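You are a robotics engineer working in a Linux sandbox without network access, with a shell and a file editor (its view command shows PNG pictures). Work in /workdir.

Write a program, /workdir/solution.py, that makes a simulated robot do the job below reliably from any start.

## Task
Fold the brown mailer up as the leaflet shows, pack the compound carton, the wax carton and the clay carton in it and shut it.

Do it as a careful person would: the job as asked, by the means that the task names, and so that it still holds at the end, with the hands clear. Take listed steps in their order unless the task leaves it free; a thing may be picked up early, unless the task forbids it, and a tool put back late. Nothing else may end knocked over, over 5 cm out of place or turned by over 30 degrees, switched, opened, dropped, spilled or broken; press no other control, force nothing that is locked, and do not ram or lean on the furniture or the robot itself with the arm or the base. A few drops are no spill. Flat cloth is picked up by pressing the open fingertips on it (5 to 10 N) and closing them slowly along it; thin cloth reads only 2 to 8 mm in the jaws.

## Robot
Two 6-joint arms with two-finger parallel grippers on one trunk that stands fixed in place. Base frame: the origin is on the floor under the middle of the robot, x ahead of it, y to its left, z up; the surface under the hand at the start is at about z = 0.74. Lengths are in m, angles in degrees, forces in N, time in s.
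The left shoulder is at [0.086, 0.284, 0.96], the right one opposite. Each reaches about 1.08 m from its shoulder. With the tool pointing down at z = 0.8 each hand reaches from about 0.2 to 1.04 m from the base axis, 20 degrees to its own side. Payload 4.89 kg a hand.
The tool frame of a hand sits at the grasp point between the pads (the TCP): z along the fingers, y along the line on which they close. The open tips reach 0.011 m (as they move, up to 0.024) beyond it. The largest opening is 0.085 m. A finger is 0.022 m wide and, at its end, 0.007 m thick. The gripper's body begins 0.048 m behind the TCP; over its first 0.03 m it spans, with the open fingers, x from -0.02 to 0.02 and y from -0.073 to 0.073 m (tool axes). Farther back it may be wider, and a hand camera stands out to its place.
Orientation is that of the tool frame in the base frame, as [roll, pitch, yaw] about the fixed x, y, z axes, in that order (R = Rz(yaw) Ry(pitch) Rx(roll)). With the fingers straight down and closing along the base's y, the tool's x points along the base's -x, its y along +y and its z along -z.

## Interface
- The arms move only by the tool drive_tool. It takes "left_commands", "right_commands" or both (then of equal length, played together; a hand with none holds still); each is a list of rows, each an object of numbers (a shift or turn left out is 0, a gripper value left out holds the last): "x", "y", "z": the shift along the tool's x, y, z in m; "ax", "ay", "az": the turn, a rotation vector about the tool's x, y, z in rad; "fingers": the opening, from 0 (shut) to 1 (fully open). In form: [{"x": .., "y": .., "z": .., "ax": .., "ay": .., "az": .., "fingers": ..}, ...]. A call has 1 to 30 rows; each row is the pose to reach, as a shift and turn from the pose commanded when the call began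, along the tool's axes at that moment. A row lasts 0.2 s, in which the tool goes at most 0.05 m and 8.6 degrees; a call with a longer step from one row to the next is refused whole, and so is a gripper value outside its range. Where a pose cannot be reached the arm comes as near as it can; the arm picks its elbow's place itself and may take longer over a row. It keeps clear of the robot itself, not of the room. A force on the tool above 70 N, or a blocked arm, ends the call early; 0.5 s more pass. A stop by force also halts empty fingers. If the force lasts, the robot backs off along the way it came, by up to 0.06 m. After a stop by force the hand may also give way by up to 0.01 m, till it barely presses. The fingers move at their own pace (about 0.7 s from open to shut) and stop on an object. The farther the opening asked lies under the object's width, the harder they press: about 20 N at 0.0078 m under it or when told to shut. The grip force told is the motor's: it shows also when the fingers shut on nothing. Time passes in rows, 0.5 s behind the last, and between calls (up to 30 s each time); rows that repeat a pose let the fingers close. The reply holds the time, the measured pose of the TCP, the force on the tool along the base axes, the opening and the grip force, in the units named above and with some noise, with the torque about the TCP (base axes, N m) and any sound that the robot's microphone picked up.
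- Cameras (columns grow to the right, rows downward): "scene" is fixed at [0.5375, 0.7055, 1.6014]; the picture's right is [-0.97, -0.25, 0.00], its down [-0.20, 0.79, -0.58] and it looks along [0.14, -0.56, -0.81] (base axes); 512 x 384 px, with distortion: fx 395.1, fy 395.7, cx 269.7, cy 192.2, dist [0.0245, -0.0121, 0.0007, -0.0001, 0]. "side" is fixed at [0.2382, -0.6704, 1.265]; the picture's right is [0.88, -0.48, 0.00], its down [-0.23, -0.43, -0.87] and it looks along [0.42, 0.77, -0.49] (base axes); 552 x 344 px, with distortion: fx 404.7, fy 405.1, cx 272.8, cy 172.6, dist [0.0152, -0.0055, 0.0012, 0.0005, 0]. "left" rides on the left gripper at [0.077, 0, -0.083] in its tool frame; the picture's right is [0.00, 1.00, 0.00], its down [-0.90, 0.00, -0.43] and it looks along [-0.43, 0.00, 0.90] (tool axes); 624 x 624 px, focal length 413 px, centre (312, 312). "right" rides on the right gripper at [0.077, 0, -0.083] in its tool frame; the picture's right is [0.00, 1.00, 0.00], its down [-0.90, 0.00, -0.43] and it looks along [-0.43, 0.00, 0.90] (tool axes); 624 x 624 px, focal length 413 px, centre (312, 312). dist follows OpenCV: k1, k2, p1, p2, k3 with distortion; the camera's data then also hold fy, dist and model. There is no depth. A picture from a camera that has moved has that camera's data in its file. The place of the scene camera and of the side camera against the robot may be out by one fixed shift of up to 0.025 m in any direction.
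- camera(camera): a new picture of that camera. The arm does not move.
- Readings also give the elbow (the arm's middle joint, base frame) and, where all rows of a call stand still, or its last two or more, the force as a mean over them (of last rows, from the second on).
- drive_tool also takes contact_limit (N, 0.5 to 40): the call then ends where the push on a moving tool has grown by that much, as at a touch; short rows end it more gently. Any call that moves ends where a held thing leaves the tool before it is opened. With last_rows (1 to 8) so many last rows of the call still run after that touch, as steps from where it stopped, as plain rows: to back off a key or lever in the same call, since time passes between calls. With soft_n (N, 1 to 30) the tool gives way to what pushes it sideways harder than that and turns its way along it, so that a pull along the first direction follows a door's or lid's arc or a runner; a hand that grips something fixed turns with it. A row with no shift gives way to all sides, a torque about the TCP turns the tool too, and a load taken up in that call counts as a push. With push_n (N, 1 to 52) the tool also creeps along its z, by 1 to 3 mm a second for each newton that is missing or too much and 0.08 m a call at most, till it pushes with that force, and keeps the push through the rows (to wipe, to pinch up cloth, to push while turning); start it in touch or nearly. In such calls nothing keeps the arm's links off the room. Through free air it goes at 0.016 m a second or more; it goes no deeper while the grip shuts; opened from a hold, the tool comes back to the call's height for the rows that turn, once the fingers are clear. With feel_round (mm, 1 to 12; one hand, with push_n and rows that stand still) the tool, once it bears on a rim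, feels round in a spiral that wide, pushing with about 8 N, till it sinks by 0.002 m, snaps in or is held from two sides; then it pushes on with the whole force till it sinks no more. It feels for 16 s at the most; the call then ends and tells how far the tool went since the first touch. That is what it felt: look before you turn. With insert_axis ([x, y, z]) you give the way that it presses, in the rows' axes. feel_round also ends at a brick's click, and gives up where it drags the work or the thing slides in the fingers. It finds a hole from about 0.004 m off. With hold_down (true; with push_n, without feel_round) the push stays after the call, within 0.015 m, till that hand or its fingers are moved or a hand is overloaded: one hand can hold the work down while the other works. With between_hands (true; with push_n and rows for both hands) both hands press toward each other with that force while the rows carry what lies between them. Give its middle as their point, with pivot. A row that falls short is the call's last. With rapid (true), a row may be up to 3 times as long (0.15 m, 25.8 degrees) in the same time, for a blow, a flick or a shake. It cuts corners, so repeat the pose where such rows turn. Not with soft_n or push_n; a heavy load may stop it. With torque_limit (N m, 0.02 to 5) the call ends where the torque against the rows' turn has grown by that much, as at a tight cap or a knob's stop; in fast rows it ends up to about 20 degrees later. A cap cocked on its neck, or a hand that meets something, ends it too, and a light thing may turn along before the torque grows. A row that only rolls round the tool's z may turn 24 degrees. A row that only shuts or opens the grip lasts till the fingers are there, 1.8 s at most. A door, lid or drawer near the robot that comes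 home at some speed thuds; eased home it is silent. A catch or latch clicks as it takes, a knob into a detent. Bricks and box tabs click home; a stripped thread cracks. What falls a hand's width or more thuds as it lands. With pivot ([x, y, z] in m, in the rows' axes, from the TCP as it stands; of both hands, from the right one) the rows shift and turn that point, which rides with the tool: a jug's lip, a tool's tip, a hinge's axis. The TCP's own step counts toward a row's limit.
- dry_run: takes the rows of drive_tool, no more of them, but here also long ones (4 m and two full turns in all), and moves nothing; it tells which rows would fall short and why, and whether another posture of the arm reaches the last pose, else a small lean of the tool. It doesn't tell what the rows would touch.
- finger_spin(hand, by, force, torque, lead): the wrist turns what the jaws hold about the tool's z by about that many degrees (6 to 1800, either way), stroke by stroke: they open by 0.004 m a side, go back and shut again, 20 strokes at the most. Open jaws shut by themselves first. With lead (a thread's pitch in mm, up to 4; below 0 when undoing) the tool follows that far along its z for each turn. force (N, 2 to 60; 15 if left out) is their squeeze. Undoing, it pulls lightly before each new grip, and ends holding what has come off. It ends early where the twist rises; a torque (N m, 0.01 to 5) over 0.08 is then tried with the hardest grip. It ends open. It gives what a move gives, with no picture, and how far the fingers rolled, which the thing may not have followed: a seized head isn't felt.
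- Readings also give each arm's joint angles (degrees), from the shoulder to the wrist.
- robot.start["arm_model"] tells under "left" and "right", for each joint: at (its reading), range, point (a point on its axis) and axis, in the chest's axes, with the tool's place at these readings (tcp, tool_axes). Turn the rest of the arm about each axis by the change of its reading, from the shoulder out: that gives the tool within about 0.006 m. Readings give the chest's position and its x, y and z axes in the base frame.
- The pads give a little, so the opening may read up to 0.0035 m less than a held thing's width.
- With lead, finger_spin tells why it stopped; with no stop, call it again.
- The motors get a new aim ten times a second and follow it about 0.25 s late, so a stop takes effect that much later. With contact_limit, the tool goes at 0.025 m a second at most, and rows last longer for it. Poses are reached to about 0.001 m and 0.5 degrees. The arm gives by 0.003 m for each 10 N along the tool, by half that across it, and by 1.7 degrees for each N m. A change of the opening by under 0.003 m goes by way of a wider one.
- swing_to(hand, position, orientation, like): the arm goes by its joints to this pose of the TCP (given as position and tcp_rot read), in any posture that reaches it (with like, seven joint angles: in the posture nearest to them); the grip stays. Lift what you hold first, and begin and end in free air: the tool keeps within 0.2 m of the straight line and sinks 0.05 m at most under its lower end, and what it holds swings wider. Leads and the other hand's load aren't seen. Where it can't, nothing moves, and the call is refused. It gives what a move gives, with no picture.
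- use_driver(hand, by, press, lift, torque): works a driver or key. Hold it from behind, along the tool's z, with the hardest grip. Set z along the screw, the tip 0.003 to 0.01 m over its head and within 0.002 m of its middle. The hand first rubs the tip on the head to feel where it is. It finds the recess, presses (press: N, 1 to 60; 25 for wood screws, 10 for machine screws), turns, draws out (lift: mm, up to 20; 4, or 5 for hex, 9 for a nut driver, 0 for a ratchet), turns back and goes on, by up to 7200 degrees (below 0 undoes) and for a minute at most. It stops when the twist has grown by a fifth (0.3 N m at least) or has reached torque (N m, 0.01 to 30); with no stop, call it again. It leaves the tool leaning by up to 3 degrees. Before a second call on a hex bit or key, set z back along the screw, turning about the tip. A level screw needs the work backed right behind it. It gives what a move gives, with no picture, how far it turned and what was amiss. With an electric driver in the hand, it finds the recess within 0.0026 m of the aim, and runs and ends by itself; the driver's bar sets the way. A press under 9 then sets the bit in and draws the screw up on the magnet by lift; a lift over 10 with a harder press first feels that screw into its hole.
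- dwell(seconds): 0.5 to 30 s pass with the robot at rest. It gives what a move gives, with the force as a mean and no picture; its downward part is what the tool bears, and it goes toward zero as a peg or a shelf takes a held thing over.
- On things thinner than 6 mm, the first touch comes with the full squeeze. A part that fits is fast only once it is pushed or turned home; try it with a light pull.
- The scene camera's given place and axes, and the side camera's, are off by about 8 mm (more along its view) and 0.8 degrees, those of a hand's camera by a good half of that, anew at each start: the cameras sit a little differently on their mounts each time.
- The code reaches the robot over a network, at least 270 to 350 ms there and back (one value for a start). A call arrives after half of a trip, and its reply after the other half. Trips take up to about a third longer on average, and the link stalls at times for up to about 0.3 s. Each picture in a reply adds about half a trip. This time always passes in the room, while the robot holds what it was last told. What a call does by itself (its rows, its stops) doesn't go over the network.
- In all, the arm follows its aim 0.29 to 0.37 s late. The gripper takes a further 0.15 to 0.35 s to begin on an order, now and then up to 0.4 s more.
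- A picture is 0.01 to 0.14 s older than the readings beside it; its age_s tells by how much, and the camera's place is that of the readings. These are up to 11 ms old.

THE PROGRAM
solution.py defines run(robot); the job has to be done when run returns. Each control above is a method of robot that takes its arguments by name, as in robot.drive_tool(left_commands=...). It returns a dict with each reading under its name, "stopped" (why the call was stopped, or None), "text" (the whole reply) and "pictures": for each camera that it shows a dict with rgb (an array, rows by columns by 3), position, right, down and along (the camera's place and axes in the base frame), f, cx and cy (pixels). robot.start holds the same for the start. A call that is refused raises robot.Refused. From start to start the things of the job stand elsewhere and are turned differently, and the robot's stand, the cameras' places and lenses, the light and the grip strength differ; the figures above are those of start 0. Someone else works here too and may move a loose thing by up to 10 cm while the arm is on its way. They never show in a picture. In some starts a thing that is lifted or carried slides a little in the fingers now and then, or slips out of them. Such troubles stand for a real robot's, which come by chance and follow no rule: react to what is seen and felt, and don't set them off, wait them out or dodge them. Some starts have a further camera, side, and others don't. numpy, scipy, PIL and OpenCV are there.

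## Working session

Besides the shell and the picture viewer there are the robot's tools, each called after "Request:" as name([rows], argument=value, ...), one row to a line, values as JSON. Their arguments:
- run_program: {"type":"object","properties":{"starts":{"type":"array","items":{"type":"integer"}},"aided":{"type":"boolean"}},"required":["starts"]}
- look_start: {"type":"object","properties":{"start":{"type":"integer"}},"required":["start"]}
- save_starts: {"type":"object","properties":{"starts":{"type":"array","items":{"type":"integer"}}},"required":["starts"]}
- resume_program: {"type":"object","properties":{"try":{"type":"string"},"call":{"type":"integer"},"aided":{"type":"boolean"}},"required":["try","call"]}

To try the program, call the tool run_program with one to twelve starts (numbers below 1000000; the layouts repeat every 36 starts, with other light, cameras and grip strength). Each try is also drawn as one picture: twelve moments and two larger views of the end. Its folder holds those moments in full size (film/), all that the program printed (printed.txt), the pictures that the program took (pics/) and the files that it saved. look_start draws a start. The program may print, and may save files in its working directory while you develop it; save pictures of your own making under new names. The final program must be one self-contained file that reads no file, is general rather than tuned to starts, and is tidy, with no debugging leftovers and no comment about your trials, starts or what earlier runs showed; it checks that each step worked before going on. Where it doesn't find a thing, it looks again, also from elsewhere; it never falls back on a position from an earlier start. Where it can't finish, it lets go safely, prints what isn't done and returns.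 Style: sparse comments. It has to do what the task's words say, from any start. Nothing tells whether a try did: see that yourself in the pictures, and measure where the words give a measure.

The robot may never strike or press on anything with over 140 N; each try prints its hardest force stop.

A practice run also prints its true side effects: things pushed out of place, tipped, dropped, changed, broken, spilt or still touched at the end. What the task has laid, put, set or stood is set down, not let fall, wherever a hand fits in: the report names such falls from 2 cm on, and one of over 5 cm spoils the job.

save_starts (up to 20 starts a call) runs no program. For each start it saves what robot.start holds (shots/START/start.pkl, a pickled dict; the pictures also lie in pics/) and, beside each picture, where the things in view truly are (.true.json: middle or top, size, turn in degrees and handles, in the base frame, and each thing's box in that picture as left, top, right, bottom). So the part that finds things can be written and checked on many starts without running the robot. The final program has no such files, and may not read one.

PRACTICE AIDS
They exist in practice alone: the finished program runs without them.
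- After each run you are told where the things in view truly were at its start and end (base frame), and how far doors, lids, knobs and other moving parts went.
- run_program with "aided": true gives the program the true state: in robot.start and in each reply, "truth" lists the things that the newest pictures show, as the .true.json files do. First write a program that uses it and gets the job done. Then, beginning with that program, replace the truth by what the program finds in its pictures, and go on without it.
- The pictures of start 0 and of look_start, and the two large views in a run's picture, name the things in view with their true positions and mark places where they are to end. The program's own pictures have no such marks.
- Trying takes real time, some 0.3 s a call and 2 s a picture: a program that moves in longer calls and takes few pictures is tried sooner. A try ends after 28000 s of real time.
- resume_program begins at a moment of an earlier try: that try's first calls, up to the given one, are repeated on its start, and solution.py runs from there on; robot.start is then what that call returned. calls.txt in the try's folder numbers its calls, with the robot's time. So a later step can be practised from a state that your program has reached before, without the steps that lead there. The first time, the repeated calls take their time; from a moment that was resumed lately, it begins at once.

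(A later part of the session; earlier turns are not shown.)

```bash
cd /workdir; mkdir -p dev; python3 -c "
import json,pickle,numpy as np
for i in range(36):
    d=json.load(open(f'shots/{i}/pics/000_scene.true.json'))
    s=pickle.load(open(f'shots/{i}/start.pkl','rb'))
    T={t['name']:t for t in d['things']}
    o=f'{i:2d} '
    for n in T:
        t=T[n]
        if 'size' in t and 'centre' in t: o+=f\"{n[:5]} {t['centre']} {t['size']} {t['yaw']} | \"
    print(o)
    print('    ',s['left_position'],s['right_position'],s['chest position'],list(s['pictures']),len(T), T.get('brown mailer inside'))
"
python3 -c "
import cv2,numpy as np
ims=[cv2.imread(f'/workdir/shots/{i}/pics/000_scene.png') for i in range(12)]
print([im.shape for im in ims])
ims=[cv2.resize(im,(512,384)) for im in ims]
cv2.imwrite('/workdir/dev/m.png',np.vstack([np.hstack(ims[r*4:r*4+4]) for r in range(3)]))
"
```

```text
 0 brown [0.684, 0.206, 0.741] [0.216, 0.138, 0.003] 179.0 | compo [0.627, 0.454, 0.749] [0.115, 0.036, 0.018] 76.0 | wax c [0.751, -0.222, 0.748] [0.075, 0.05, 0.017] 104.0 | clay  [0.598, -0.316, 0.748] [0.085, 0.045, 0.016] 24.0 | 
     [0.523, 0.3719, 1.0613] [0.5997, -0.1558, 1.064] [0.0002, -0.0001, 0.96] ['scene', 'right', 'left', 'side'] 16 {'name': 'brown mailer inside', 'top': [0.684, 0.202, 0.743], 'size': [0.172, 0.111], 'yaw': 179.0}
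 1 brown [0.69, -0.09, 0.741] [0.216, 0.138, 0.003] -30.0 | compo [0.654, 0.454, 0.749] [0.115, 0.036, 0.018] -15.0 | wax c [0.495, -0.266, 0.748] [0.075, 0.05, 0.017] 172.0 | clay  [0.619, -0.287, 0.748] [0.085, 0.045, 0.016] -49.0 | 
     [0.5446, 0.1331, 1.0746] [0.517, -0.3461, 1.0182] [-0.0002, -0.0, 0.9599] ['scene', 'right', 'left', 'side'] 16 {'name': 'brown mailer inside', 'top': [0.692, -0.087, 0.743], 'size': [0.172, 0.111], 'yaw': -30.0}
 2 brown [0.705, -0.048, 0.741] [0.216, 0.138, 0.003] -12.0 | compo [0.523, 0.362, 0.749] [0.115, 0.036, 0.018] 143.0 | wax c [0.509, -0.462, 0.748] [0.075, 0.05, 0.017] -153.0 | clay  [0.495, -0.241, 0.748] [0.085, 0.045, 0.016] 105.0 | 
     [0.5513, 0.1021, 1.0513] [0.577, -0.4079, 1.0059] [0.0001, -0.0, 0.96] ['scene', 'right', 'left', 'side'] 16 {'name': 'brown mailer inside', 'top': [0.706, -0.044, 0.743], 'size': [0.172, 0.111], 'yaw': -12.0}
 3 brown [0.632, -0.086, 0.741] [0.216, 0.138, 0.003] -61.0 | compo [0.603, 0.296, 0.749] [0.115, 0.036, 0.018] -81.0 | wax c [0.625, -0.474, 0.748] [0.075, 0.05, 0.017] -140.0 | clay  [0.527, -0.376, 0.748] [0.085, 0.045, 0.016] 79.0 | 
     [0.5524, 0.0948, 1.0124] [0.5577, -0.3473, 1.0366] [-0.0, 0.0, 0.9601] ['scene', 'right', 'left', 'side'] 16 {'name': 'brown mailer inside', 'top': [0.636, -0.084, 0.743], 'size': [0.172, 0.111], 'yaw': -61.0}
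 4 brown [0.693, -0.068, 0.741] [0.216, 0.138, 0.003] -157.0 | compo [0.624, 0.202, 0.749] [0.115, 0.036, 0.018] -68.0 | wax c [0.5, -0.334, 0.748] [0.075, 0.05, 0.017] 115.0 | clay  [0.752, -0.539, 0.748] [0.085, 0.045, 0.016] 157.0 | 
     [0.6409, 0.0883, 0.994] [0.5149, -0.3898, 1.02] [-0.0, -0.0, 0.9601] ['scene', 'right', 'left', 'side'] 16 {'name': 'brown mailer inside', 'top': [0.694, -0.072, 0.743], 'size': [0.172, 0.111], 'yaw': -157.0}
 5 brown [0.728, -0.02, 0.741] [0.216, 0.138, 0.003] -60.0 | compo [0.707, 0.38, 0.749] [0.115, 0.036, 0.018] 28.0 | wax c [0.657, -0.345, 0.748] [0.075, 0.05, 0.017] -92.0 | clay  [0.901, -0.307, 0.748] [0.085, 0.045, 0.016] -129.0 | 
     [0.5984, 0.2397, 0.9863] [0.5567, -0.3169, 1.0196] [0.0001, -0.0001, 0.96] ['scene', 'right', 'left', 'side'] 16 {'name': 'brown mailer inside', 'top': [0.731, -0.018, 0.743], 'size': [0.172, 0.111], 'yaw': -60.0}
 6 brown [0.666, 0.009, 0.741] [0.216, 0.138, 0.003] -92.0 | compo [0.612, 0.415, 0.749] [0.115, 0.036, 0.018] 87.0 | wax c [0.636, -0.318, 0.748] [0.075, 0.05, 0.017] -4.0 | clay  [0.819, -0.308, 0.748] [0.085, 0.045, 0.016] -60.0 | 
     [0.7081, 0.3065, 1.008] [0.5963, -0.3461, 1.0006] [0.0, -0.0001, 0.9601] ['scene', 'right', 'left', 'side'] 16 {'name': 'brown mailer inside', 'top': [0.67, 0.009, 0.743], 'size': [0.172, 0.111], 'yaw': -92.0}
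 7 brown [0.634, 0.078, 0.741] [0.216, 0.138, 0.003] -71.0 | compo [0.624, 0.458, 0.749] [0.115, 0.036, 0.018] 42.0 | wax c [0.525, -0.354, 0.748] [0.075, 0.05, 0.017] 42.0 | clay  [0.769, -0.259, 0.748] [0.085, 0.045, 0.016] 127.0 | 
     [0.5797, 0.2467, 0.9937] [0.6714, -0.2764, 1.0608] [0.0, 0.0001, 0.96] ['scene', 'right', 'left', 'side'] 16 {'name': 'brown mailer inside', 'top': [0.638, 0.079, 0.743], 'size': [0.172, 0.111], 'yaw': -71.0}
 8 brown [0.698, -0.032, 0.741] [0.216, 0.138, 0.003] -158.0 | compo [0.573, 0.153, 0.749] [0.115, 0.036, 0.018] 168.0 | wax c [0.519, -0.308, 0.748] [0.075, 0.05, 0.017] 48.0 | clay  [0.675, -0.433, 0.748] [0.085, 0.045, 0.016] 124.0 | 
     [0.5357, 0.1654, 1.0492] [0.5214, -0.3275, 1.0564] [-0.0002, -0.0, 0.96] ['scene', 'right', 'left', 'side'] 16 {'name': 'brown mailer inside', 'top': [0.699, -0.036, 0.743], 'size': [0.172, 0.111], 'yaw': -158.0}
 9 brown [0.687, -0.185, 0.741] [0.216, 0.138, 0.003] -47.0 | compo [0.579, 0.354, 0.749] [0.115, 0.036, 0.018] 23.0 | wax c [0.57, -0.406, 0.748] [0.075, 0.05, 0.017] 45.0 | clay  [0.643, -0.518, 0.748] [0.085, 0.045, 0.016] 159.0 | 
     [0.5581, 0.0508, 1.0522] [0.4925, -0.4418, 0.977] [-0.0002, -0.0, 0.9601] ['scene', 'right', 'left', 'side'] 16 {'name': 'brown mailer inside', 'top': [0.69, -0.182, 0.743], 'size': [0.172, 0.111], 'yaw': -47.0}
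10 brown [0.592, 0.161, 0.741] [0.216, 0.138, 0.003] -127.0 | compo [0.6, 0.527, 0.749] [0.115, 0.036, 0.018] -10.0 | wax c [0.562, -0.305, 0.748] [0.075, 0.05, 0.017] -109.0 | clay  [0.728, -0.181, 0.748] [0.085, 0.045, 0.016] 174.0 | 
     [0.5576, 0.2764, 1.0158] [0.5474, -0.1204, 1.0659] [-0.0001, -0.0, 0.96] ['scene', 'right', 'left', 'side'] 16 {'name': 'brown mailer inside', 'top': [0.595, 0.158, 0.743], 'size': [0.172, 0.111], 'yaw': -127.0}
11 brown [0.645, -0.086, 0.741] [0.216, 0.138, 0.003] 2.0 | compo [0.518, 0.414, 0.749] [0.115, 0.036, 0.018] 104.0 | wax c [0.464, -0.309, 0.748] [0.075, 0.05, 0.017] -45.0 | clay  [0.701, -0.342, 0.748] [0.085, 0.045, 0.016] 17.0 | 
     [0.546, 0.1273, 1.0303] [0.5504, -0.3476, 1.0231] [0.0001, -0.0002, 0.96] ['scene', 'right', 'left', 'side'] 16 {'name': 'brown mailer inside', 'top': [0.645, -0.082, 0.743], 'size': [0.172, 0.111], 'yaw': 2.0}
12 brown [0.604, -0.067, 0.741] [0.216, 0.138, 0.003] -102.0 | compo [0.623, 0.365, 0.749] [0.115, 0.036, 0.018] -143.0 | wax c [0.92, -0.307, 0.748] [0.075, 0.05, 0.017] -116.0 | clay  [0.686, -0.353, 0.748] [0.085, 0.045, 0.016] 117.0 | 
     [0.5359, 0.1646, 0.9736] [0.6266, -0.3452, 1.0324] [-0.0002, 0.0001, 0.9599] ['scene', 'right', 'left', 'side'] 16 {'name': 'brown mailer inside', 'top': [0.608, -0.068, 0.743], 'size': [0.172, 0.111], 'yaw': -102.0}
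13 brown [0.588, -0.179, 0.741] [0.216, 0.138, 0.003] -118.0 | compo [0.586, 0.22, 0.749] [0.115, 0.036, 0.018] -164.0 | wax c [0.494, -0.539, 0.748] [0.075, 0.05, 0.017] -22.0 | clay  [0.597, -0.513, 0.748] [0.085, 0.045, 0.016] 57.0 | 
     [0.5604, -0.0083, 1.0212] [0.4462, -0.5057, 1.0339] [0.0001, 0.0, 0.96] ['scene', 'right', 'left', 'side'] 16 {'name': 'brown mailer inside', 'top': [0.592, -0.181, 0.743], 'size': [0.172, 0.111], 'yaw': -118.0}
14 brown [0.687, -0.014, 0.741] [0.216, 0.138, 0.003] -155.0 | compo [0.573, 0.329, 0.749] [0.115, 0.036, 0.018] 23.0 | wax c [0.712, -0.452, 0.748] [0.075, 0.05, 0.017] -23.0 | clay  [0.597, -0.37, 0.748] [0.085, 0.045, 0.016] 22.0 | 
     [0.6058, 0.1785, 1.0788] [0.6991, -0.3304, 1.0233] [0.0, -0.0, 0.96] ['scene', 'right', 'left', 'side'] 16 {'name': 'brown mailer inside', 'top': [0.689, -0.018, 0.743], 'size': [0.172, 0.111], 'yaw': -155.0}
15 brown [0.692, -0.012, 0.741] [0.216, 0.138, 0.003] -68.0 | compo [0.729, 0.348, 0.749] [0.115, 0.036, 0.018] 178.0 | wax c [0.743, -0.354, 0.748] [0.075, 0.05, 0.017] -9.0 | clay  [0.766, -0.479, 0.748] [0.085, 0.045, 0.016] 136.0 | 
     [0.5441, 0.1344, 1.0602] [0.6807, -0.4144, 1.0553] [-0.0, 0.0001, 0.9602] ['scene', 'right', 'left', 'side'] 16 {'name': 'brown mailer inside', 'top': [0.695, -0.01, 0.743], 'size': [0.172, 0.111], 'yaw': -68.0}
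16 brown [0.635, -0.001, 0.741] [0.216, 0.138, 0.003] -68.0 | compo [0.604, 0.421, 0.749] [0.115, 0.036, 0.018] -133.0 | wax c [0.53, -0.264, 0.748] [0.075, 0.05, 0.017] -55.0 | clay  [0.594, -0.362, 0.748] [0.085, 0.045, 0.016] -13.0 | 
     [0.5913, 0.1473, 1.0711] [0.5312, -0.3275, 1.0775] [0.0001, -0.0001, 0.9602] ['scene', 'right', 'left', 'side'] 16 {'name': 'brown mailer inside', 'top': [0.639, 0.0, 0.743], 'size': [0.172, 0.111], 'yaw': -68.0}
17 brown [0.678, -0.142, 0.741] [0.216, 0.138, 0.003] -18.0 | compo [0.603, 0.451, 0.749] [0.115, 0.036, 0.018] 49.0 | wax c [0.518, -0.364, 0.748] [0.075, 0.05, 0.017] 94.0 | clay  [0.712, -0.474, 0.748] [0.085, 0.045, 0.016] 117.0 | 
     [0.6457, 0.1026, 0.9883] [0.6557, -0.4128, 1.0422] [0.0001, 0.0002, 0.96] ['scene', 'right', 'left', 'side'] 16 {'name': 'brown mailer inside', 'top': [0.679, -0.139, 0.743], 'size': [0.172, 0.111], 'yaw': -18.0}
18 brown [0.53, -0.046, 0.741] [0.216, 0.138, 0.003] -80.0 | compo [0.514, 0.343, 0.749] [0.115, 0.036, 0.018] 11.0 | wax c [0.534, -0.369, 0.748] [0.075, 0.05, 0.017] 12.0 | clay  [0.503, -0.478, 0.748] [0.085, 0.045, 0.016] -179.0 | 
     [0.557, 0.0622, 1.0183] [0.471, -0.3679, 1.0007] [-0.0, 0.0001, 0.9601] ['scene', 'right', 'left', 'side'] 16 {'name': 'brown mailer inside', 'top': [0.534, -0.046, 0.743], 'size': [0.172, 0.111], 'yaw': -80.0}
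19 brown [0.736, -0.145, 0.741] [0.216, 0.138, 0.003] -32.0 | compo [0.526, 0.237, 0.749] [0.115, 0.036, 0.018] 33.0 | wax c [0.831, -0.396, 0.748] [0.075, 0.05, 0.017] 119.0 | clay  [0.528, -0.351, 0.748] [0.085, 0.045, 0.016] 43.0 | 
     [0.5463, 0.1248, 1.0055] [0.5286, -0.4507, 1.0348] [-0.0, 0.0001, 0.9599] ['scene', 'right', 'left', 'side'] 16 {'name': 'brown mailer inside', 'top': [0.738, -0.142, 0.743], 'size': [0.172, 0.111], 'yaw': -32.0}
20 brown [0.684, -0.087, 0.741] [0.216, 0.138, 0.003] -47.0 | compo [0.673, 0.332, 0.749] [0.115, 0.036, 0.018] 150.0 | wax c [0.598, -0.481, 0.748] [0.075, 0.05, 0.017] -11.0 | clay  [0.536, -0.303, 0.748] [0.085, 0.045, 0.016] -175.0 | 
     [0.5538, 0.0857, 1.0251] [0.6129, -0.4917, 1.0647] [0.0001, 0.0, 0.9599] ['scene', 'right', 'left', 'side'] 15 {'name': 'brown mailer inside', 'top': [0.687, -0.084, 0.743], 'size': [0.172, 0.111], 'yaw': -47.0}
21 brown [0.687, -0.014, 0.741] [0.216, 0.138, 0.003] -118.0 | compo [0.564, 0.419, 0.749] [0.115, 0.036, 0.018] 174.0 | wax c [0.636, -0.302, 0.748] [0.075, 0.05, 0.017] -155.0 | clay  [0.749, -0.303, 0.748] [0.085, 0.045, 0.016] -143.0 | 
     [0.5708, 0.2039, 1.0258] [0.6433, -0.3052, 1.0189] [-0.0, -0.0001, 0.96] ['scene', 'right', 'left', 'side'] 16 {'name': 'brown mailer inside', 'top': [0.69, -0.016, 0.743], 'size': [0.172, 0.111], 'yaw': -118.0}
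22 brown [0.618, -0.138, 0.741] [0.216, 0.138, 0.003] -108.0 | compo [0.592, 0.225, 0.749] [0.115, 0.036, 0.018] 58.0 | wax c [0.488, -0.469, 0.748] [0.075, 0.05, 0.017] 163.0 | clay  [0.652, -0.505, 0.748] [0.085, 0.045, 0.016] 177.0 | 
     [0.5516, 0.098, 1.0702] [0.548, -0.4398, 1.01] [0.0, -0.0, 0.9599] ['scene', 'right', 'left', 'side'] 16 {'name': 'brown mailer inside', 'top': [0.622, -0.139, 0.743], 'size': [0.172, 0.111], 'yaw': -108.0}
23 brown [0.707, -0.086, 0.741] [0.216, 0.138, 0.003] 7.0 | compo [0.671, 0.324, 0.749] [0.115, 0.036, 0.018] 16.0 | wax c [0.591, -0.465, 0.748] [0.075, 0.05, 0.017] 58.0 | clay  [0.736, -0.472, 0.748] [0.085, 0.045, 0.016] 153.0 | 
     [0.5456, 0.1283, 1.0646] [0.5359, -0.3115, 1.048] [0.0002, -0.0002, 0.9598] ['scene', 'right', 'left', 'side'] 16 {'name': 'brown mailer inside', 'top': [0.707, -0.082, 0.743], 'size': [0.172, 0.111], 'yaw': 7.0}
24 brown [0.674, -0.026, 0.741] [0.216, 0.138, 0.003] -97.0 | compo [0.665, 0.366, 0.749] [0.115, 0.036, 0.018] -30.0 | wax c [0.658, -0.358, 0.748] [0.075, 0.05, 0.017] 81.0 | clay  [0.763, -0.356, 0.748] [0.085, 0.045, 0.016] 162.0 | 
     [0.6935, 0.2336, 1.0174] [0.5731, -0.3596, 1.078] [0.0, -0.0003, 0.9602] ['scene', 'right', 'left', 'side'] 16 {'name': 'brown mailer inside', 'top': [0.678, -0.027, 0.743], 'size': [0.172, 0.111], 'yaw': -97.0}
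25 brown [0.629, -0.203, 0.741] [0.216, 0.138, 0.003] 12.0 | compo [0.525, 0.279, 0.749] [0.115, 0.036, 0.018] 79.0 | wax c [0.528, -0.599, 0.748] [0.075, 0.05, 0.017] -177.0 | clay  [0.571, -0.457, 0.748] [0.085, 0.045, 0.016] -137.0 | 
     [0.56, 0.0199, 1.0678] [0.5306, -0.4863, 1.0635] [-0.0002, 0.0001, 0.9599] ['scene', 'right', 'left', 'side'] 16 {'name': 'brown mailer inside', 'top': [0.629, -0.199, 0.743], 'size': [0.172, 0.111], 'yaw': 12.0}
26 brown [0.72, 0.121, 0.741] [0.216, 0.138, 0.003] -42.0 | compo [0.611, 0.509, 0.749] [0.115, 0.036, 0.018] -151.0 | wax c [0.52, -0.278, 0.748] [0.075, 0.05, 0.017] 33.0 | clay  [0.517, -0.054, 0.748] [0.085, 0.045, 0.016] 127.0 | 
     [0.6245, 0.3418, 1.0226] [0.6065, -0.1805, 0.9742] [-0.0, -0.0, 0.9602] ['scene', 'right', 'left', 'side'] 16 {'name': 'brown mailer inside', 'top': [0.723, 0.124, 0.743], 'size': [0.172, 0.111], 'yaw': -42.0}
27 brown [0.643, -0.234, 0.741] [0.216, 0.138, 0.003] -47.0 | compo [0.524, 0.325, 0.749] [0.115, 0.036, 0.018] 126.0 | wax c [0.566, -0.477, 0.748] [0.075, 0.05, 0.017] -58.0 | clay  [0.722, -0.519, 0.748] [0.085, 0.045, 0.016] -141.0 | 
     [0.6183, -0.002, 1.0075] [0.5118, -0.3937, 1.0377] [-0.0003, -0.0, 0.96] ['scene', 'right', 'left', 'side'] 16 {'name': 'brown mailer inside', 'top': [0.646, -0.231, 0.743], 'size': [0.172, 0.111], 'yaw': -47.0}
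28 brown [0.723, -0.122, 0.741] [0.216, 0.138, 0.003] -10.0 | compo [0.53, 0.204, 0.749] [0.115, 0.036, 0.018] 109.0 | wax c [0.596, -0.359, 0.748] [0.075, 0.05, 0.017] -129.0 | clay  [0.697, -0.527, 0.748] [0.085, 0.045, 0.016] -49.0 | 
     [0.6108, 0.1022, 1.0497] [0.4982, -0.3305, 1.0793] [-0.0002, -0.0001, 0.9599] ['scene', 'right', 'left', 'side'] 16 {'name': 'brown mailer inside', 'top': [0.723, -0.118, 0.743], 'size': [0.172, 0.111], 'yaw': -10.0}
29 brown [0.761, -0.182, 0.741] [0.216, 0.138, 0.003] -123.0 | compo [0.758, 0.112, 0.749] [0.115, 0.036, 0.018] -125.0 | wax c [0.729, -0.515, 0.748] [0.075, 0.05, 0.017] 98.0 | clay  [0.893, -0.515, 0.748] [0.085, 0.045, 0.016] 176.0 | 
     [0.6432, 0.0685, 1.0044] [0.5606, -0.4449, 1.0377] [-0.0001, 0.0, 0.9601] ['scene', 'right', 'left', 'side'] 16 {'name': 'brown mailer inside', 'top': [0.764, -0.184, 0.743], 'size': [0.172, 0.111], 'yaw': -123.0}
30 brown [0.66, -0.12, 0.741] [0.216, 0.138, 0.003] -111.0 | compo [0.556, 0.151, 0.749] [0.115, 0.036, 0.018] 122.0 | wax c [0.712, -0.517, 0.748] [0.075, 0.05, 0.017] -123.0 | clay  [0.885, -0.414, 0.748] [0.085, 0.045, 0.016] -157.0 | 
     [0.5551, 0.0776, 1.0688] [0.4464, -0.4109, 0.9906] [0.0, -0.0, 0.96] ['scene', 'right', 'left', 'side'] 16 {'name': 'brown mailer inside', 'top': [0.664, -0.122, 0.743], 'size': [0.172, 0.111], 'yaw': -111.0}
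31 brown [0.686, -0.014, 0.741] [0.216, 0.138, 0.003] -95.0 | compo [0.577, 0.313, 0.749] [0.115, 0.036, 0.018] 167.0 | wax c [0.805, -0.256, 0.748] [0.075, 0.05, 0.017] 79.0 | clay  [0.788, -0.42, 0.748] [0.085, 0.045, 0.016] 65.0 | 
     [0.5351, 0.1671, 1.0681] [0.5451, -0.3228, 1.0823] [-0.0, 0.0001, 0.9601] ['scene', 'right', 'left', 'side'] 16 {'name': 'brown mailer inside', 'top': [0.69, -0.014, 0.743], 'size': [0.172, 0.111], 'yaw': -95.0}
32 brown [0.663, -0.042, 0.741] [0.216, 0.138, 0.003] -94.0 | compo [0.757, 0.351, 0.749] [0.115, 0.036, 0.018] -55.0 | wax c [0.542, -0.486, 0.748] [0.075, 0.05, 0.017] 155.0 | clay  [0.827, -0.293, 0.748] [0.085, 0.045, 0.016] 174.0 | 
     [0.61, 0.2195, 1.0074] [0.5862, -0.4016, 1.0327] [0.0, -0.0001, 0.96] ['scene', 'right', 'left', 'side'] 16 {'name': 'brown mailer inside', 'top': [0.667, -0.042, 0.743], 'size': [0.172, 0.111], 'yaw': -94.0}
33 brown [0.651, 0.025, 0.741] [0.216, 0.138, 0.003] 171.0 | compo [0.512, 0.359, 0.749] [0.115, 0.036, 0.018] 129.0 | wax c [0.474, -0.377, 0.748] [0.075, 0.05, 0.017] 93.0 | clay  [0.559, -0.457, 0.748] [0.085, 0.045, 0.016] 79.0 | 
     [0.686, 0.1343, 0.9751] [0.6679, -0.3852, 1.0474] [-0.0001, 0.0, 0.96] ['scene', 'right', 'left', 'side'] 16 {'name': 'brown mailer inside', 'top': [0.651, 0.021, 0.743], 'size': [0.172, 0.111], 'yaw': 171.0}
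34 brown [0.618, 0.015, 0.741] [0.216, 0.138, 0.003] -126.0 | compo [0.673, 0.444, 0.749] [0.115, 0.036, 0.018] -98.0 | wax c [0.661, -0.301, 0.748] [0.075, 0.05, 0.017] 106.0 | clay  [0.795, -0.35, 0.748] [0.085, 0.045, 0.016] -85.0 | 
     [0.5157, 0.2192, 1.0789] [0.5849, -0.2319, 1.0154] [-0.0, -0.0, 0.9601] ['scene', 'right', 'left', 'side'] 16 {'name': 'brown mailer inside', 'top': [0.621, 0.013, 0.743], 'size': [0.172, 0.111], 'yaw': -126.0}
35 brown [0.563, -0.083, 0.741] [0.216, 0.138, 0.003] -72.0 | compo [0.554, 0.309, 0.749] [0.115, 0.036, 0.018] -134.0 | wax c [0.468, -0.363, 0.748] [0.075, 0.05, 0.017] 102.0 | clay  [0.578, -0.422, 0.748] [0.085, 0.045, 0.016] -138.0 | 
     [0.5542, 0.0825, 1.0578] [0.5236, -0.4291, 0.9876] [-0.0001, -0.0002, 0.9599] ['scene', 'right', 'left', 'side'] 16 {'name': 'brown mailer inside', 'top': [0.567, -0.082, 0.743], 'size': [0.172, 0.111], 'yaw': -72.0}
[(384, 512, 3), (384, 512, 3), (384, 512, 3), (384, 512, 3), (384, 512, 3), (384, 512, 3), (384, 512, 3), (384, 512, 3), (384, 512, 3), (384, 512, 3), (384, 512, 3), (384, 512, 3)]
```

View /workdir/dev/m.png

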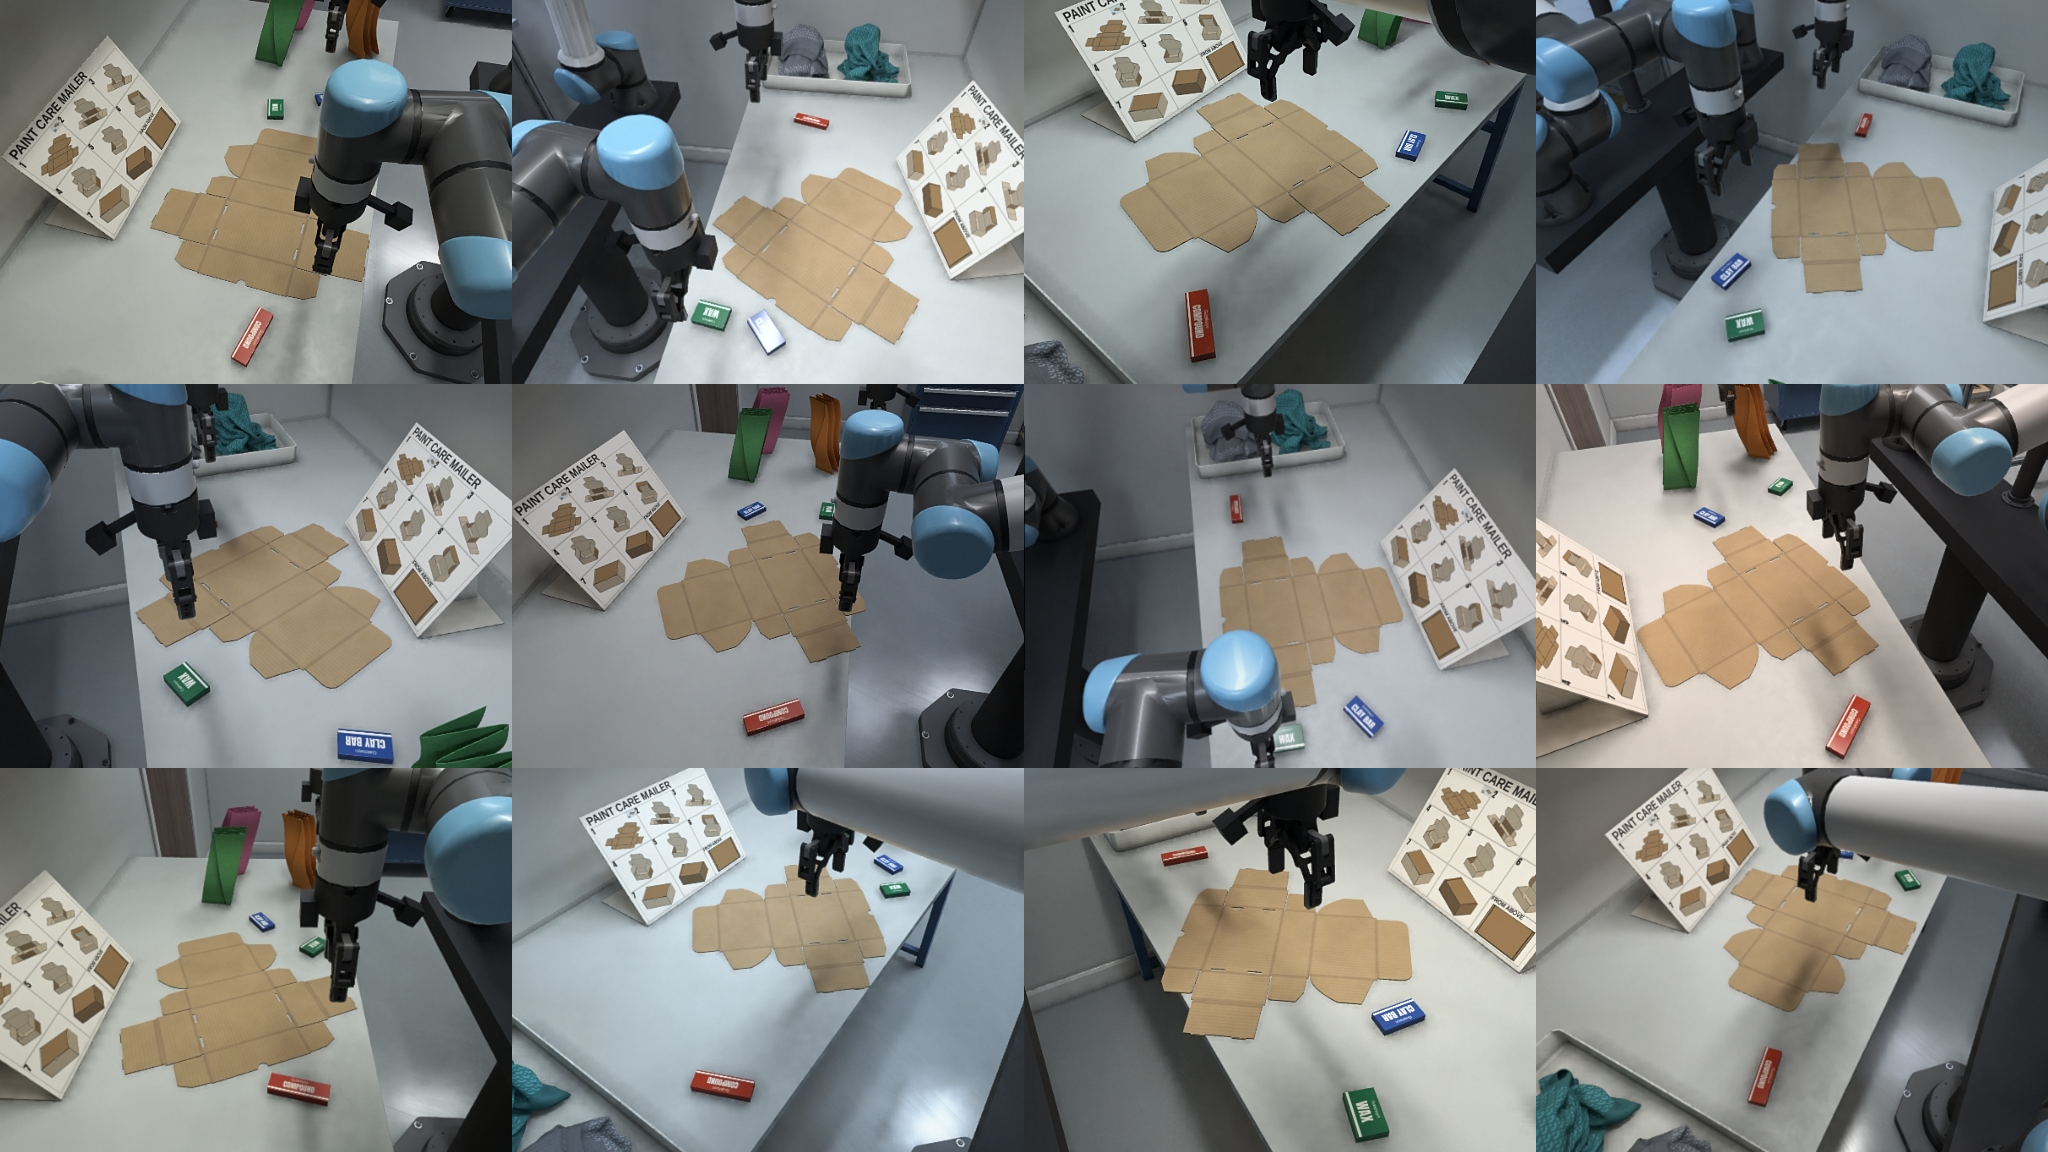

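```bash
cd /workdir; python3 -c "
import cv2,numpy as np
ims=[]
for i in [1,3,6,10,18,29]:
    ims+= [cv2.imread(f'/workdir/shots/{i}/pics/000_{c}.png') for c in ['right','left']]
ims=[cv2.resize(im,(480,480)) for im in ims]
cv2.imwrite('/workdir/dev/m.png',np.vstack([np.hstack(ims[r*4:r*4+4]) for r in range(3)]))
"
python3 -c "
import json
for i in range(36):
    for c in ['scene']:
        d=json.load(open(f'/workdir/shots/{i}/pics/000_{c}.true.json'))
        print(i,[t['name'].replace('brown mailer ','') for t in d['things'] if 'left' in t['name']], [k for k in d if k!='things'])
"
```

```text
0 ['left lid wing'] ['time_s']
1 ['left back ear', 'left inner wall', 'left wall top', 'left front ear', 'left lid wing', 'left outer wall'] ['time_s']
2 ['left back ear', 'left lid wing', 'left wall top', 'left outer wall', 'left inner wall', 'left front ear'] ['time_s']
3 ['left wall top', 'left inner wall', 'left outer wall', 'left back ear', 'left front ear', 'left lid wing'] ['time_s']
4 ['left front ear', 'left outer wall', 'left wall top', 'left inner wall'] ['time_s']
5 ['left inner wall', 'left wall top', 'left outer wall', 'left back ear', 'left front ear', 'left lid wing'] ['time_s']
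6 ['left inner wall', 'left wall top', 'left outer wall', 'left back ear', 'left front ear', 'left lid wing'] ['time_s']
7 ['left wall top', 'left outer wall', 'left inner wall', 'left back ear', 'left front ear', 'left lid wing'] ['time_s']
8 ['left front ear'] ['time_s']
9 ['left inner wall', 'left wall top', 'left back ear', 'left outer wall', 'left lid wing', 'left front ear'] ['time_s']
10 ['left front ear', 'left outer wall', 'left wall top', 'left inner wall', 'left back ear'] ['time_s']
11 ['left lid wing', 'left back ear', 'left front ear', 'left outer wall', 'left wall top', 'left inner wall'] ['time_s']
12 ['left front ear', 'left inner wall', 'left wall top', 'left outer wall', 'left back ear'] ['time_s']
13 ['left front ear', 'left outer wall', 'left wall top', 'left inner wall', 'left back ear'] ['time_s']
14 ['left front ear', 'left lid wing'] ['time_s']
15 ['left front ear', 'left wall top', 'left inner wall', 'left outer wall', 'left back ear'] ['time_s']
16 ['left outer wall', 'left wall top', 'left inner wall', 'left back ear', 'left front ear', 'left lid wing'] ['time_s']
17 ['left lid wing', 'left back ear', 'left outer wall', 'left wall top', 'left inner wall'] ['time_s']
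18 ['left outer wall', 'left back ear', 'left wall top', 'left inner wall', 'left front ear', 'left lid wing'] ['time_s']
19 ['left inner wall', 'left back ear', 'left wall top', 'left lid wing', 'left outer wall', 'left front ear'] ['time_s']
20 ['left inner wall', 'left wall top', 'left outer wall', 'left back ear', 'left front ear', 'left lid wing'] ['time_s']
21 ['left front ear', 'left outer wall', 'left wall top', 'left inner wall'] ['time_s']
22 ['left front ear', 'left wall top', 'left inner wall', 'left outer wall'] ['time_s']
23 ['left lid wing', 'left front ear', 'left back ear', 'left wall top', 'left inner wall', 'left outer wall'] ['time_s']
24 ['left inner wall', 'left wall top', 'left outer wall', 'left front ear', 'left back ear', 'left lid wing'] ['time_s']
25 ['left lid wing', 'left front ear', 'left back ear', 'left outer wall', 'left wall top'] ['time_s']
26 ['left back ear', 'left inner wall', 'left wall top', 'left outer wall', 'left lid wing', 'left front ear'] ['time_s']
27 ['left back ear', 'left lid wing', 'left wall top', 'left inner wall', 'left outer wall', 'left front ear'] ['time_s']
28 ['left lid wing', 'left back ear', 'left front ear', 'left outer wall', 'left wall top', 'left inner wall'] ['time_s']
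29 ['left front ear', 'left outer wall', 'left wall top', 'left inner wall', 'left back ear'] ['time_s']
30 ['left front ear', 'left outer wall', 'left wall top', 'left inner wall', 'left back ear'] ['time_s']
31 ['left front ear', 'left wall top', 'left outer wall', 'left inner wall', 'left back ear'] ['time_s']
32 ['left inner wall', 'left wall top', 'left front ear', 'left outer wall', 'left back ear'] ['time_s']
33 ['left front ear', 'left outer wall', 'left wall top', 'left inner wall', 'left back ear'] ['time_s']
34 ['left front ear', 'left outer wall'] ['time_s']
35 ['left outer wall', 'left wall top', 'left back ear', 'left inner wall', 'left front ear', 'left lid wing'] ['time_s']
```

View /workdir/dev/m.png

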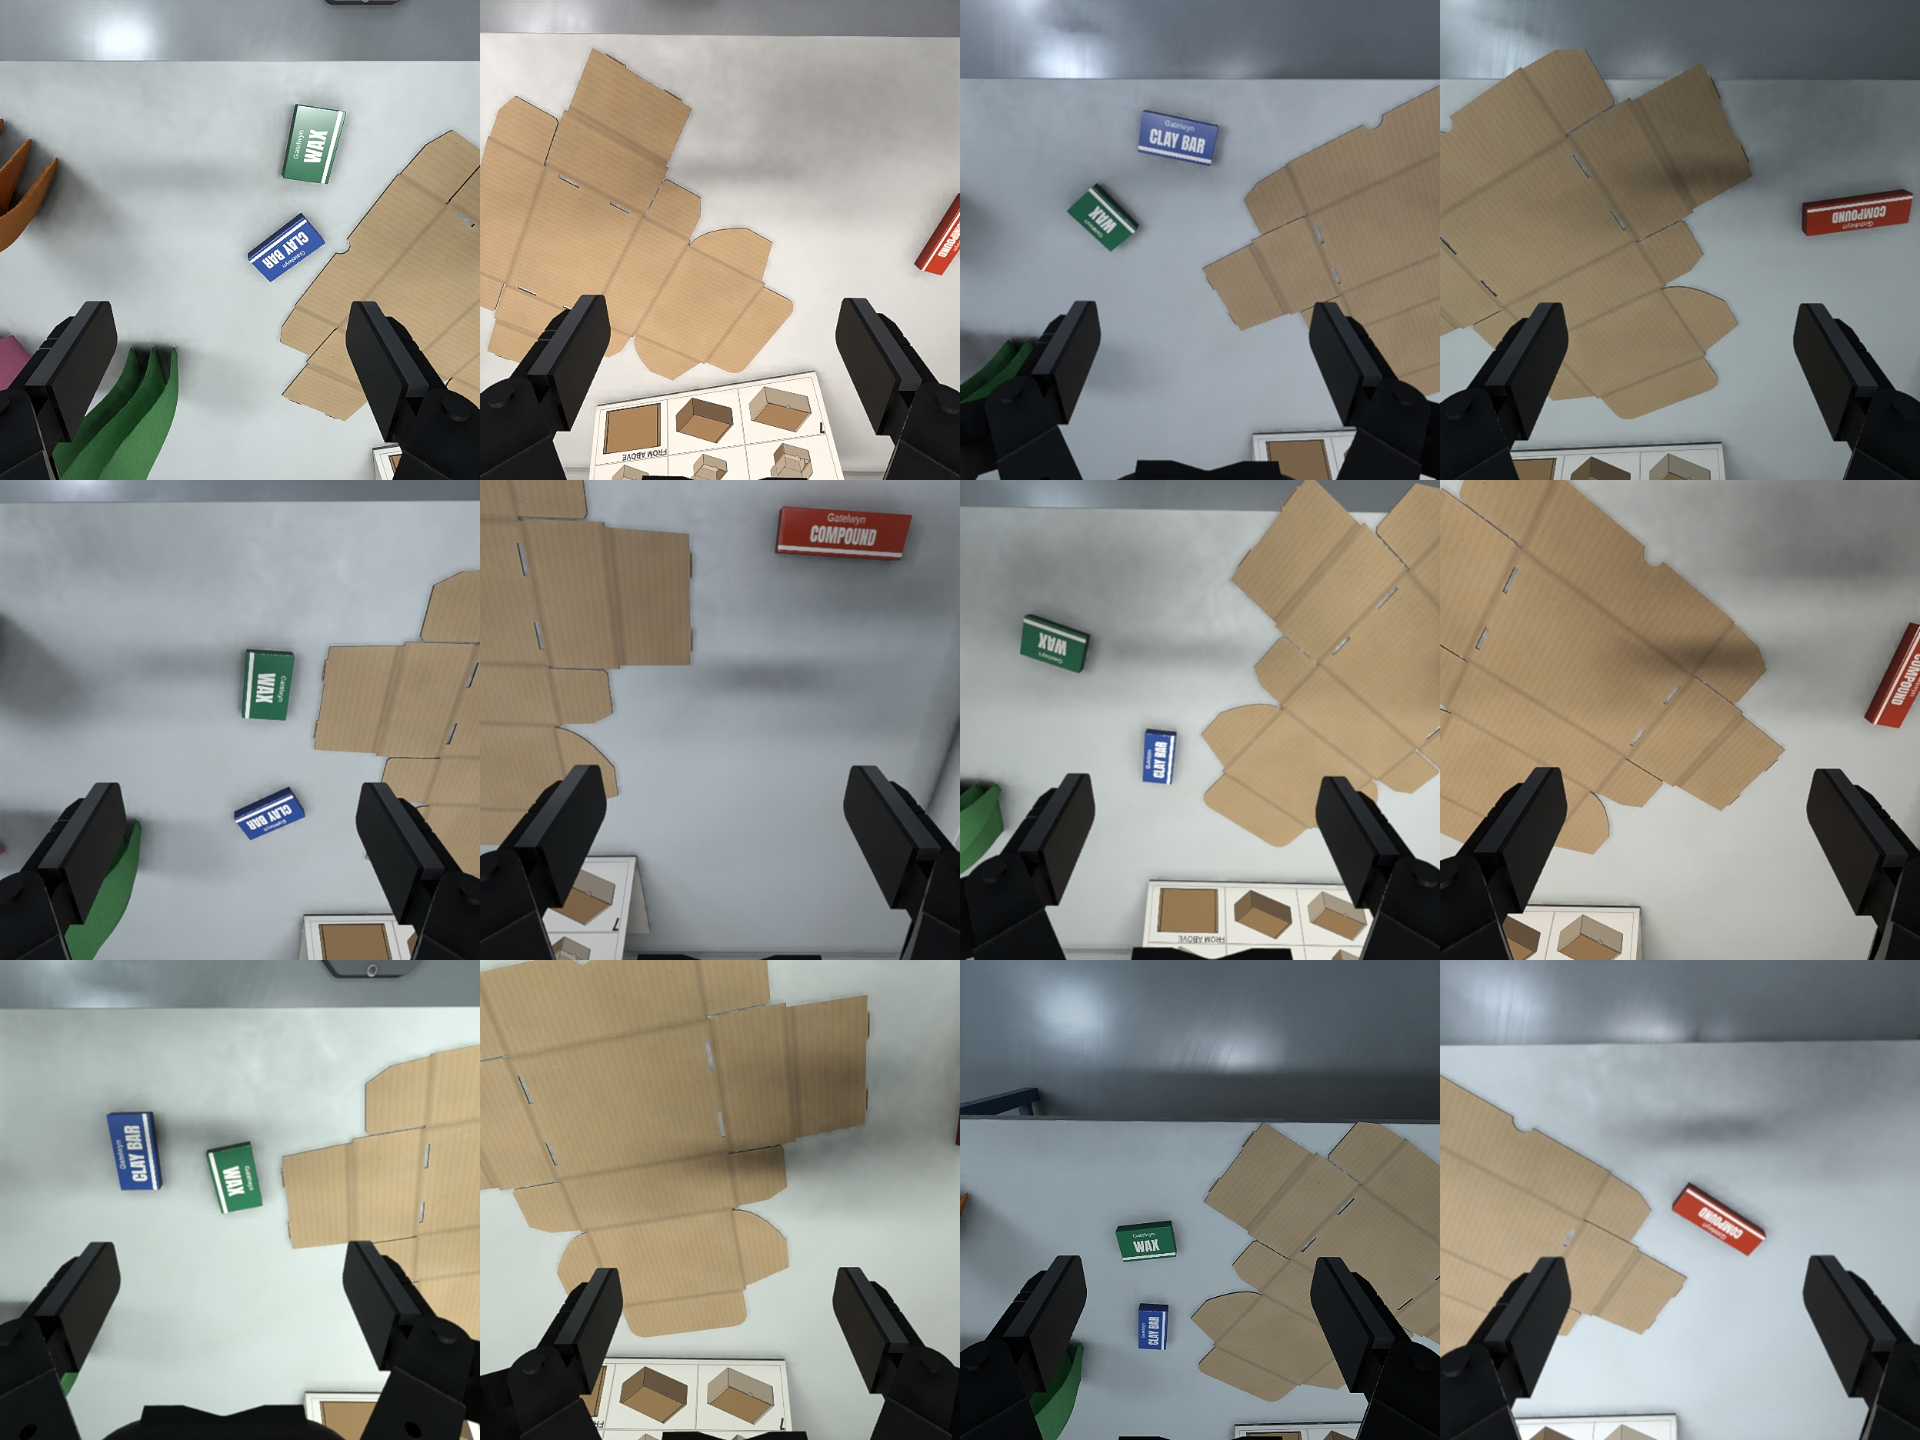

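```bash
cd /workdir; cat > dev/lib0.py <<'EOF'
import numpy as np, cv2
from scipy.spatial.transform import Rotation as Rot

def unit(v):
    v = np.asarray(v, float); return v / np.linalg.norm(v)

def frame(z, y):
    z = unit(z); y = unit(np.asarray(y, float) - np.dot(y, z) * z)
    return np.column_stack([np.cross(y, z), y, z])

class Rig:
    def __init__(self, robot):
        self.robot = robot
        self.last = robot.start
        self.cmd = {}
        for h in ('left', 'right'):
            self.sync(h)
    def measured(self, h):
        return np.array(self.last[h + '_position']), Rot.from_euler('xyz', self.last[h + '_tcp_rot'], degrees=True).as_matrix()
    def sync(self, h):
        self.cmd[h] = self.measured(h)
    def go(self, h, p, R=None, fingers=None, step=0.045, turn=8.0, **kw):
        p0, R0 = self.cmd[h]
        R = R0 if R is None else R
        p = np.array(p, float)
        rv = Rot.from_matrix(R0.T @ R).as_rotvec()
        n = max(1, int(np.ceil(np.linalg.norm(p - p0) / step)), int(np.ceil(np.degrees(np.linalg.norm(rv)) / turn)))
        poses = [(p0 + (p - p0) * k / n, R0 @ Rot.from_rotvec(rv * k / n).as_matrix()) for k in range(1, n + 1)]
        while poses:
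            part, poses = poses[:30], poses[30:]
            pc, Rc = self.cmd[h]
            rows = []
            for q, Q in part:
                d = Rc.T @ (q - pc); a = Rot.from_matrix(Rc.T @ Q).as_rotvec()
                r = dict(zip(('x', 'y', 'z', 'ax', 'ay', 'az'), map(float, [*d, *a])))
                if fingers is not None: r['fingers'] = fingers
                rows.append(r)
            self.last = self.robot.drive_tool(**{h + '_commands': rows}, **kw)
            self.cmd[h] = part[-1]
            if self.last['stopped']:
                self.sync(h); break
        return self.last
EOF
cat dev/lib0.py > solution.py; cat >> solution.py <<'EOF'

def run(robot):
    import time
    g = Rig(robot)
    down = frame([0,0,-1],[0,1,0])
    r = g.go('left', [0.6, 0.2, 1.2], down)
    print(r['text']); print(r.keys(), r['pictures'].keys())
    r = robot.camera(camera='left'); print(r['text'], r.keys())
    r = g.go('left', [0.55, 0.45, 1.1], down)
    g.go('right', [0.68, 0.12, 1.1], frame([0.3,0,-1],[0,1,0]))
    r = robot.camera(camera='right')
    r=g.go('right', [0.80, 0.12, 1.02], frame([0.35,0,-1],[0,1,0]))
    print(r['text'])
    r = robot.camera(camera='right')
    r=g.go('right', [0.88, 0.18, 0.98], frame([0.25,0,-1],[0,1,0]))
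    r = robot.camera(camera='right')
    r=g.go('right', [0.88, 0.05, 0.98], frame([0.25,0,-1],[0,1,0]))
    r = robot.camera(camera='right')
    r=g.go('right', [0.68, 0.12, 1.2], frame([-0.43,0,-0.9],[0,1,0]))
    r = robot.camera(camera='right')
    r=g.go('right', [0.68, 0.2, 0.95], frame([-0.43,0,-0.9],[0,1,0]))
    r = robot.camera(camera='right')
    print(r['text'])
    r = robot.camera(camera='scene')
    r = robot.camera(camera='side')
    print(dir(robot))
EOF
```

```text
(no output)
```

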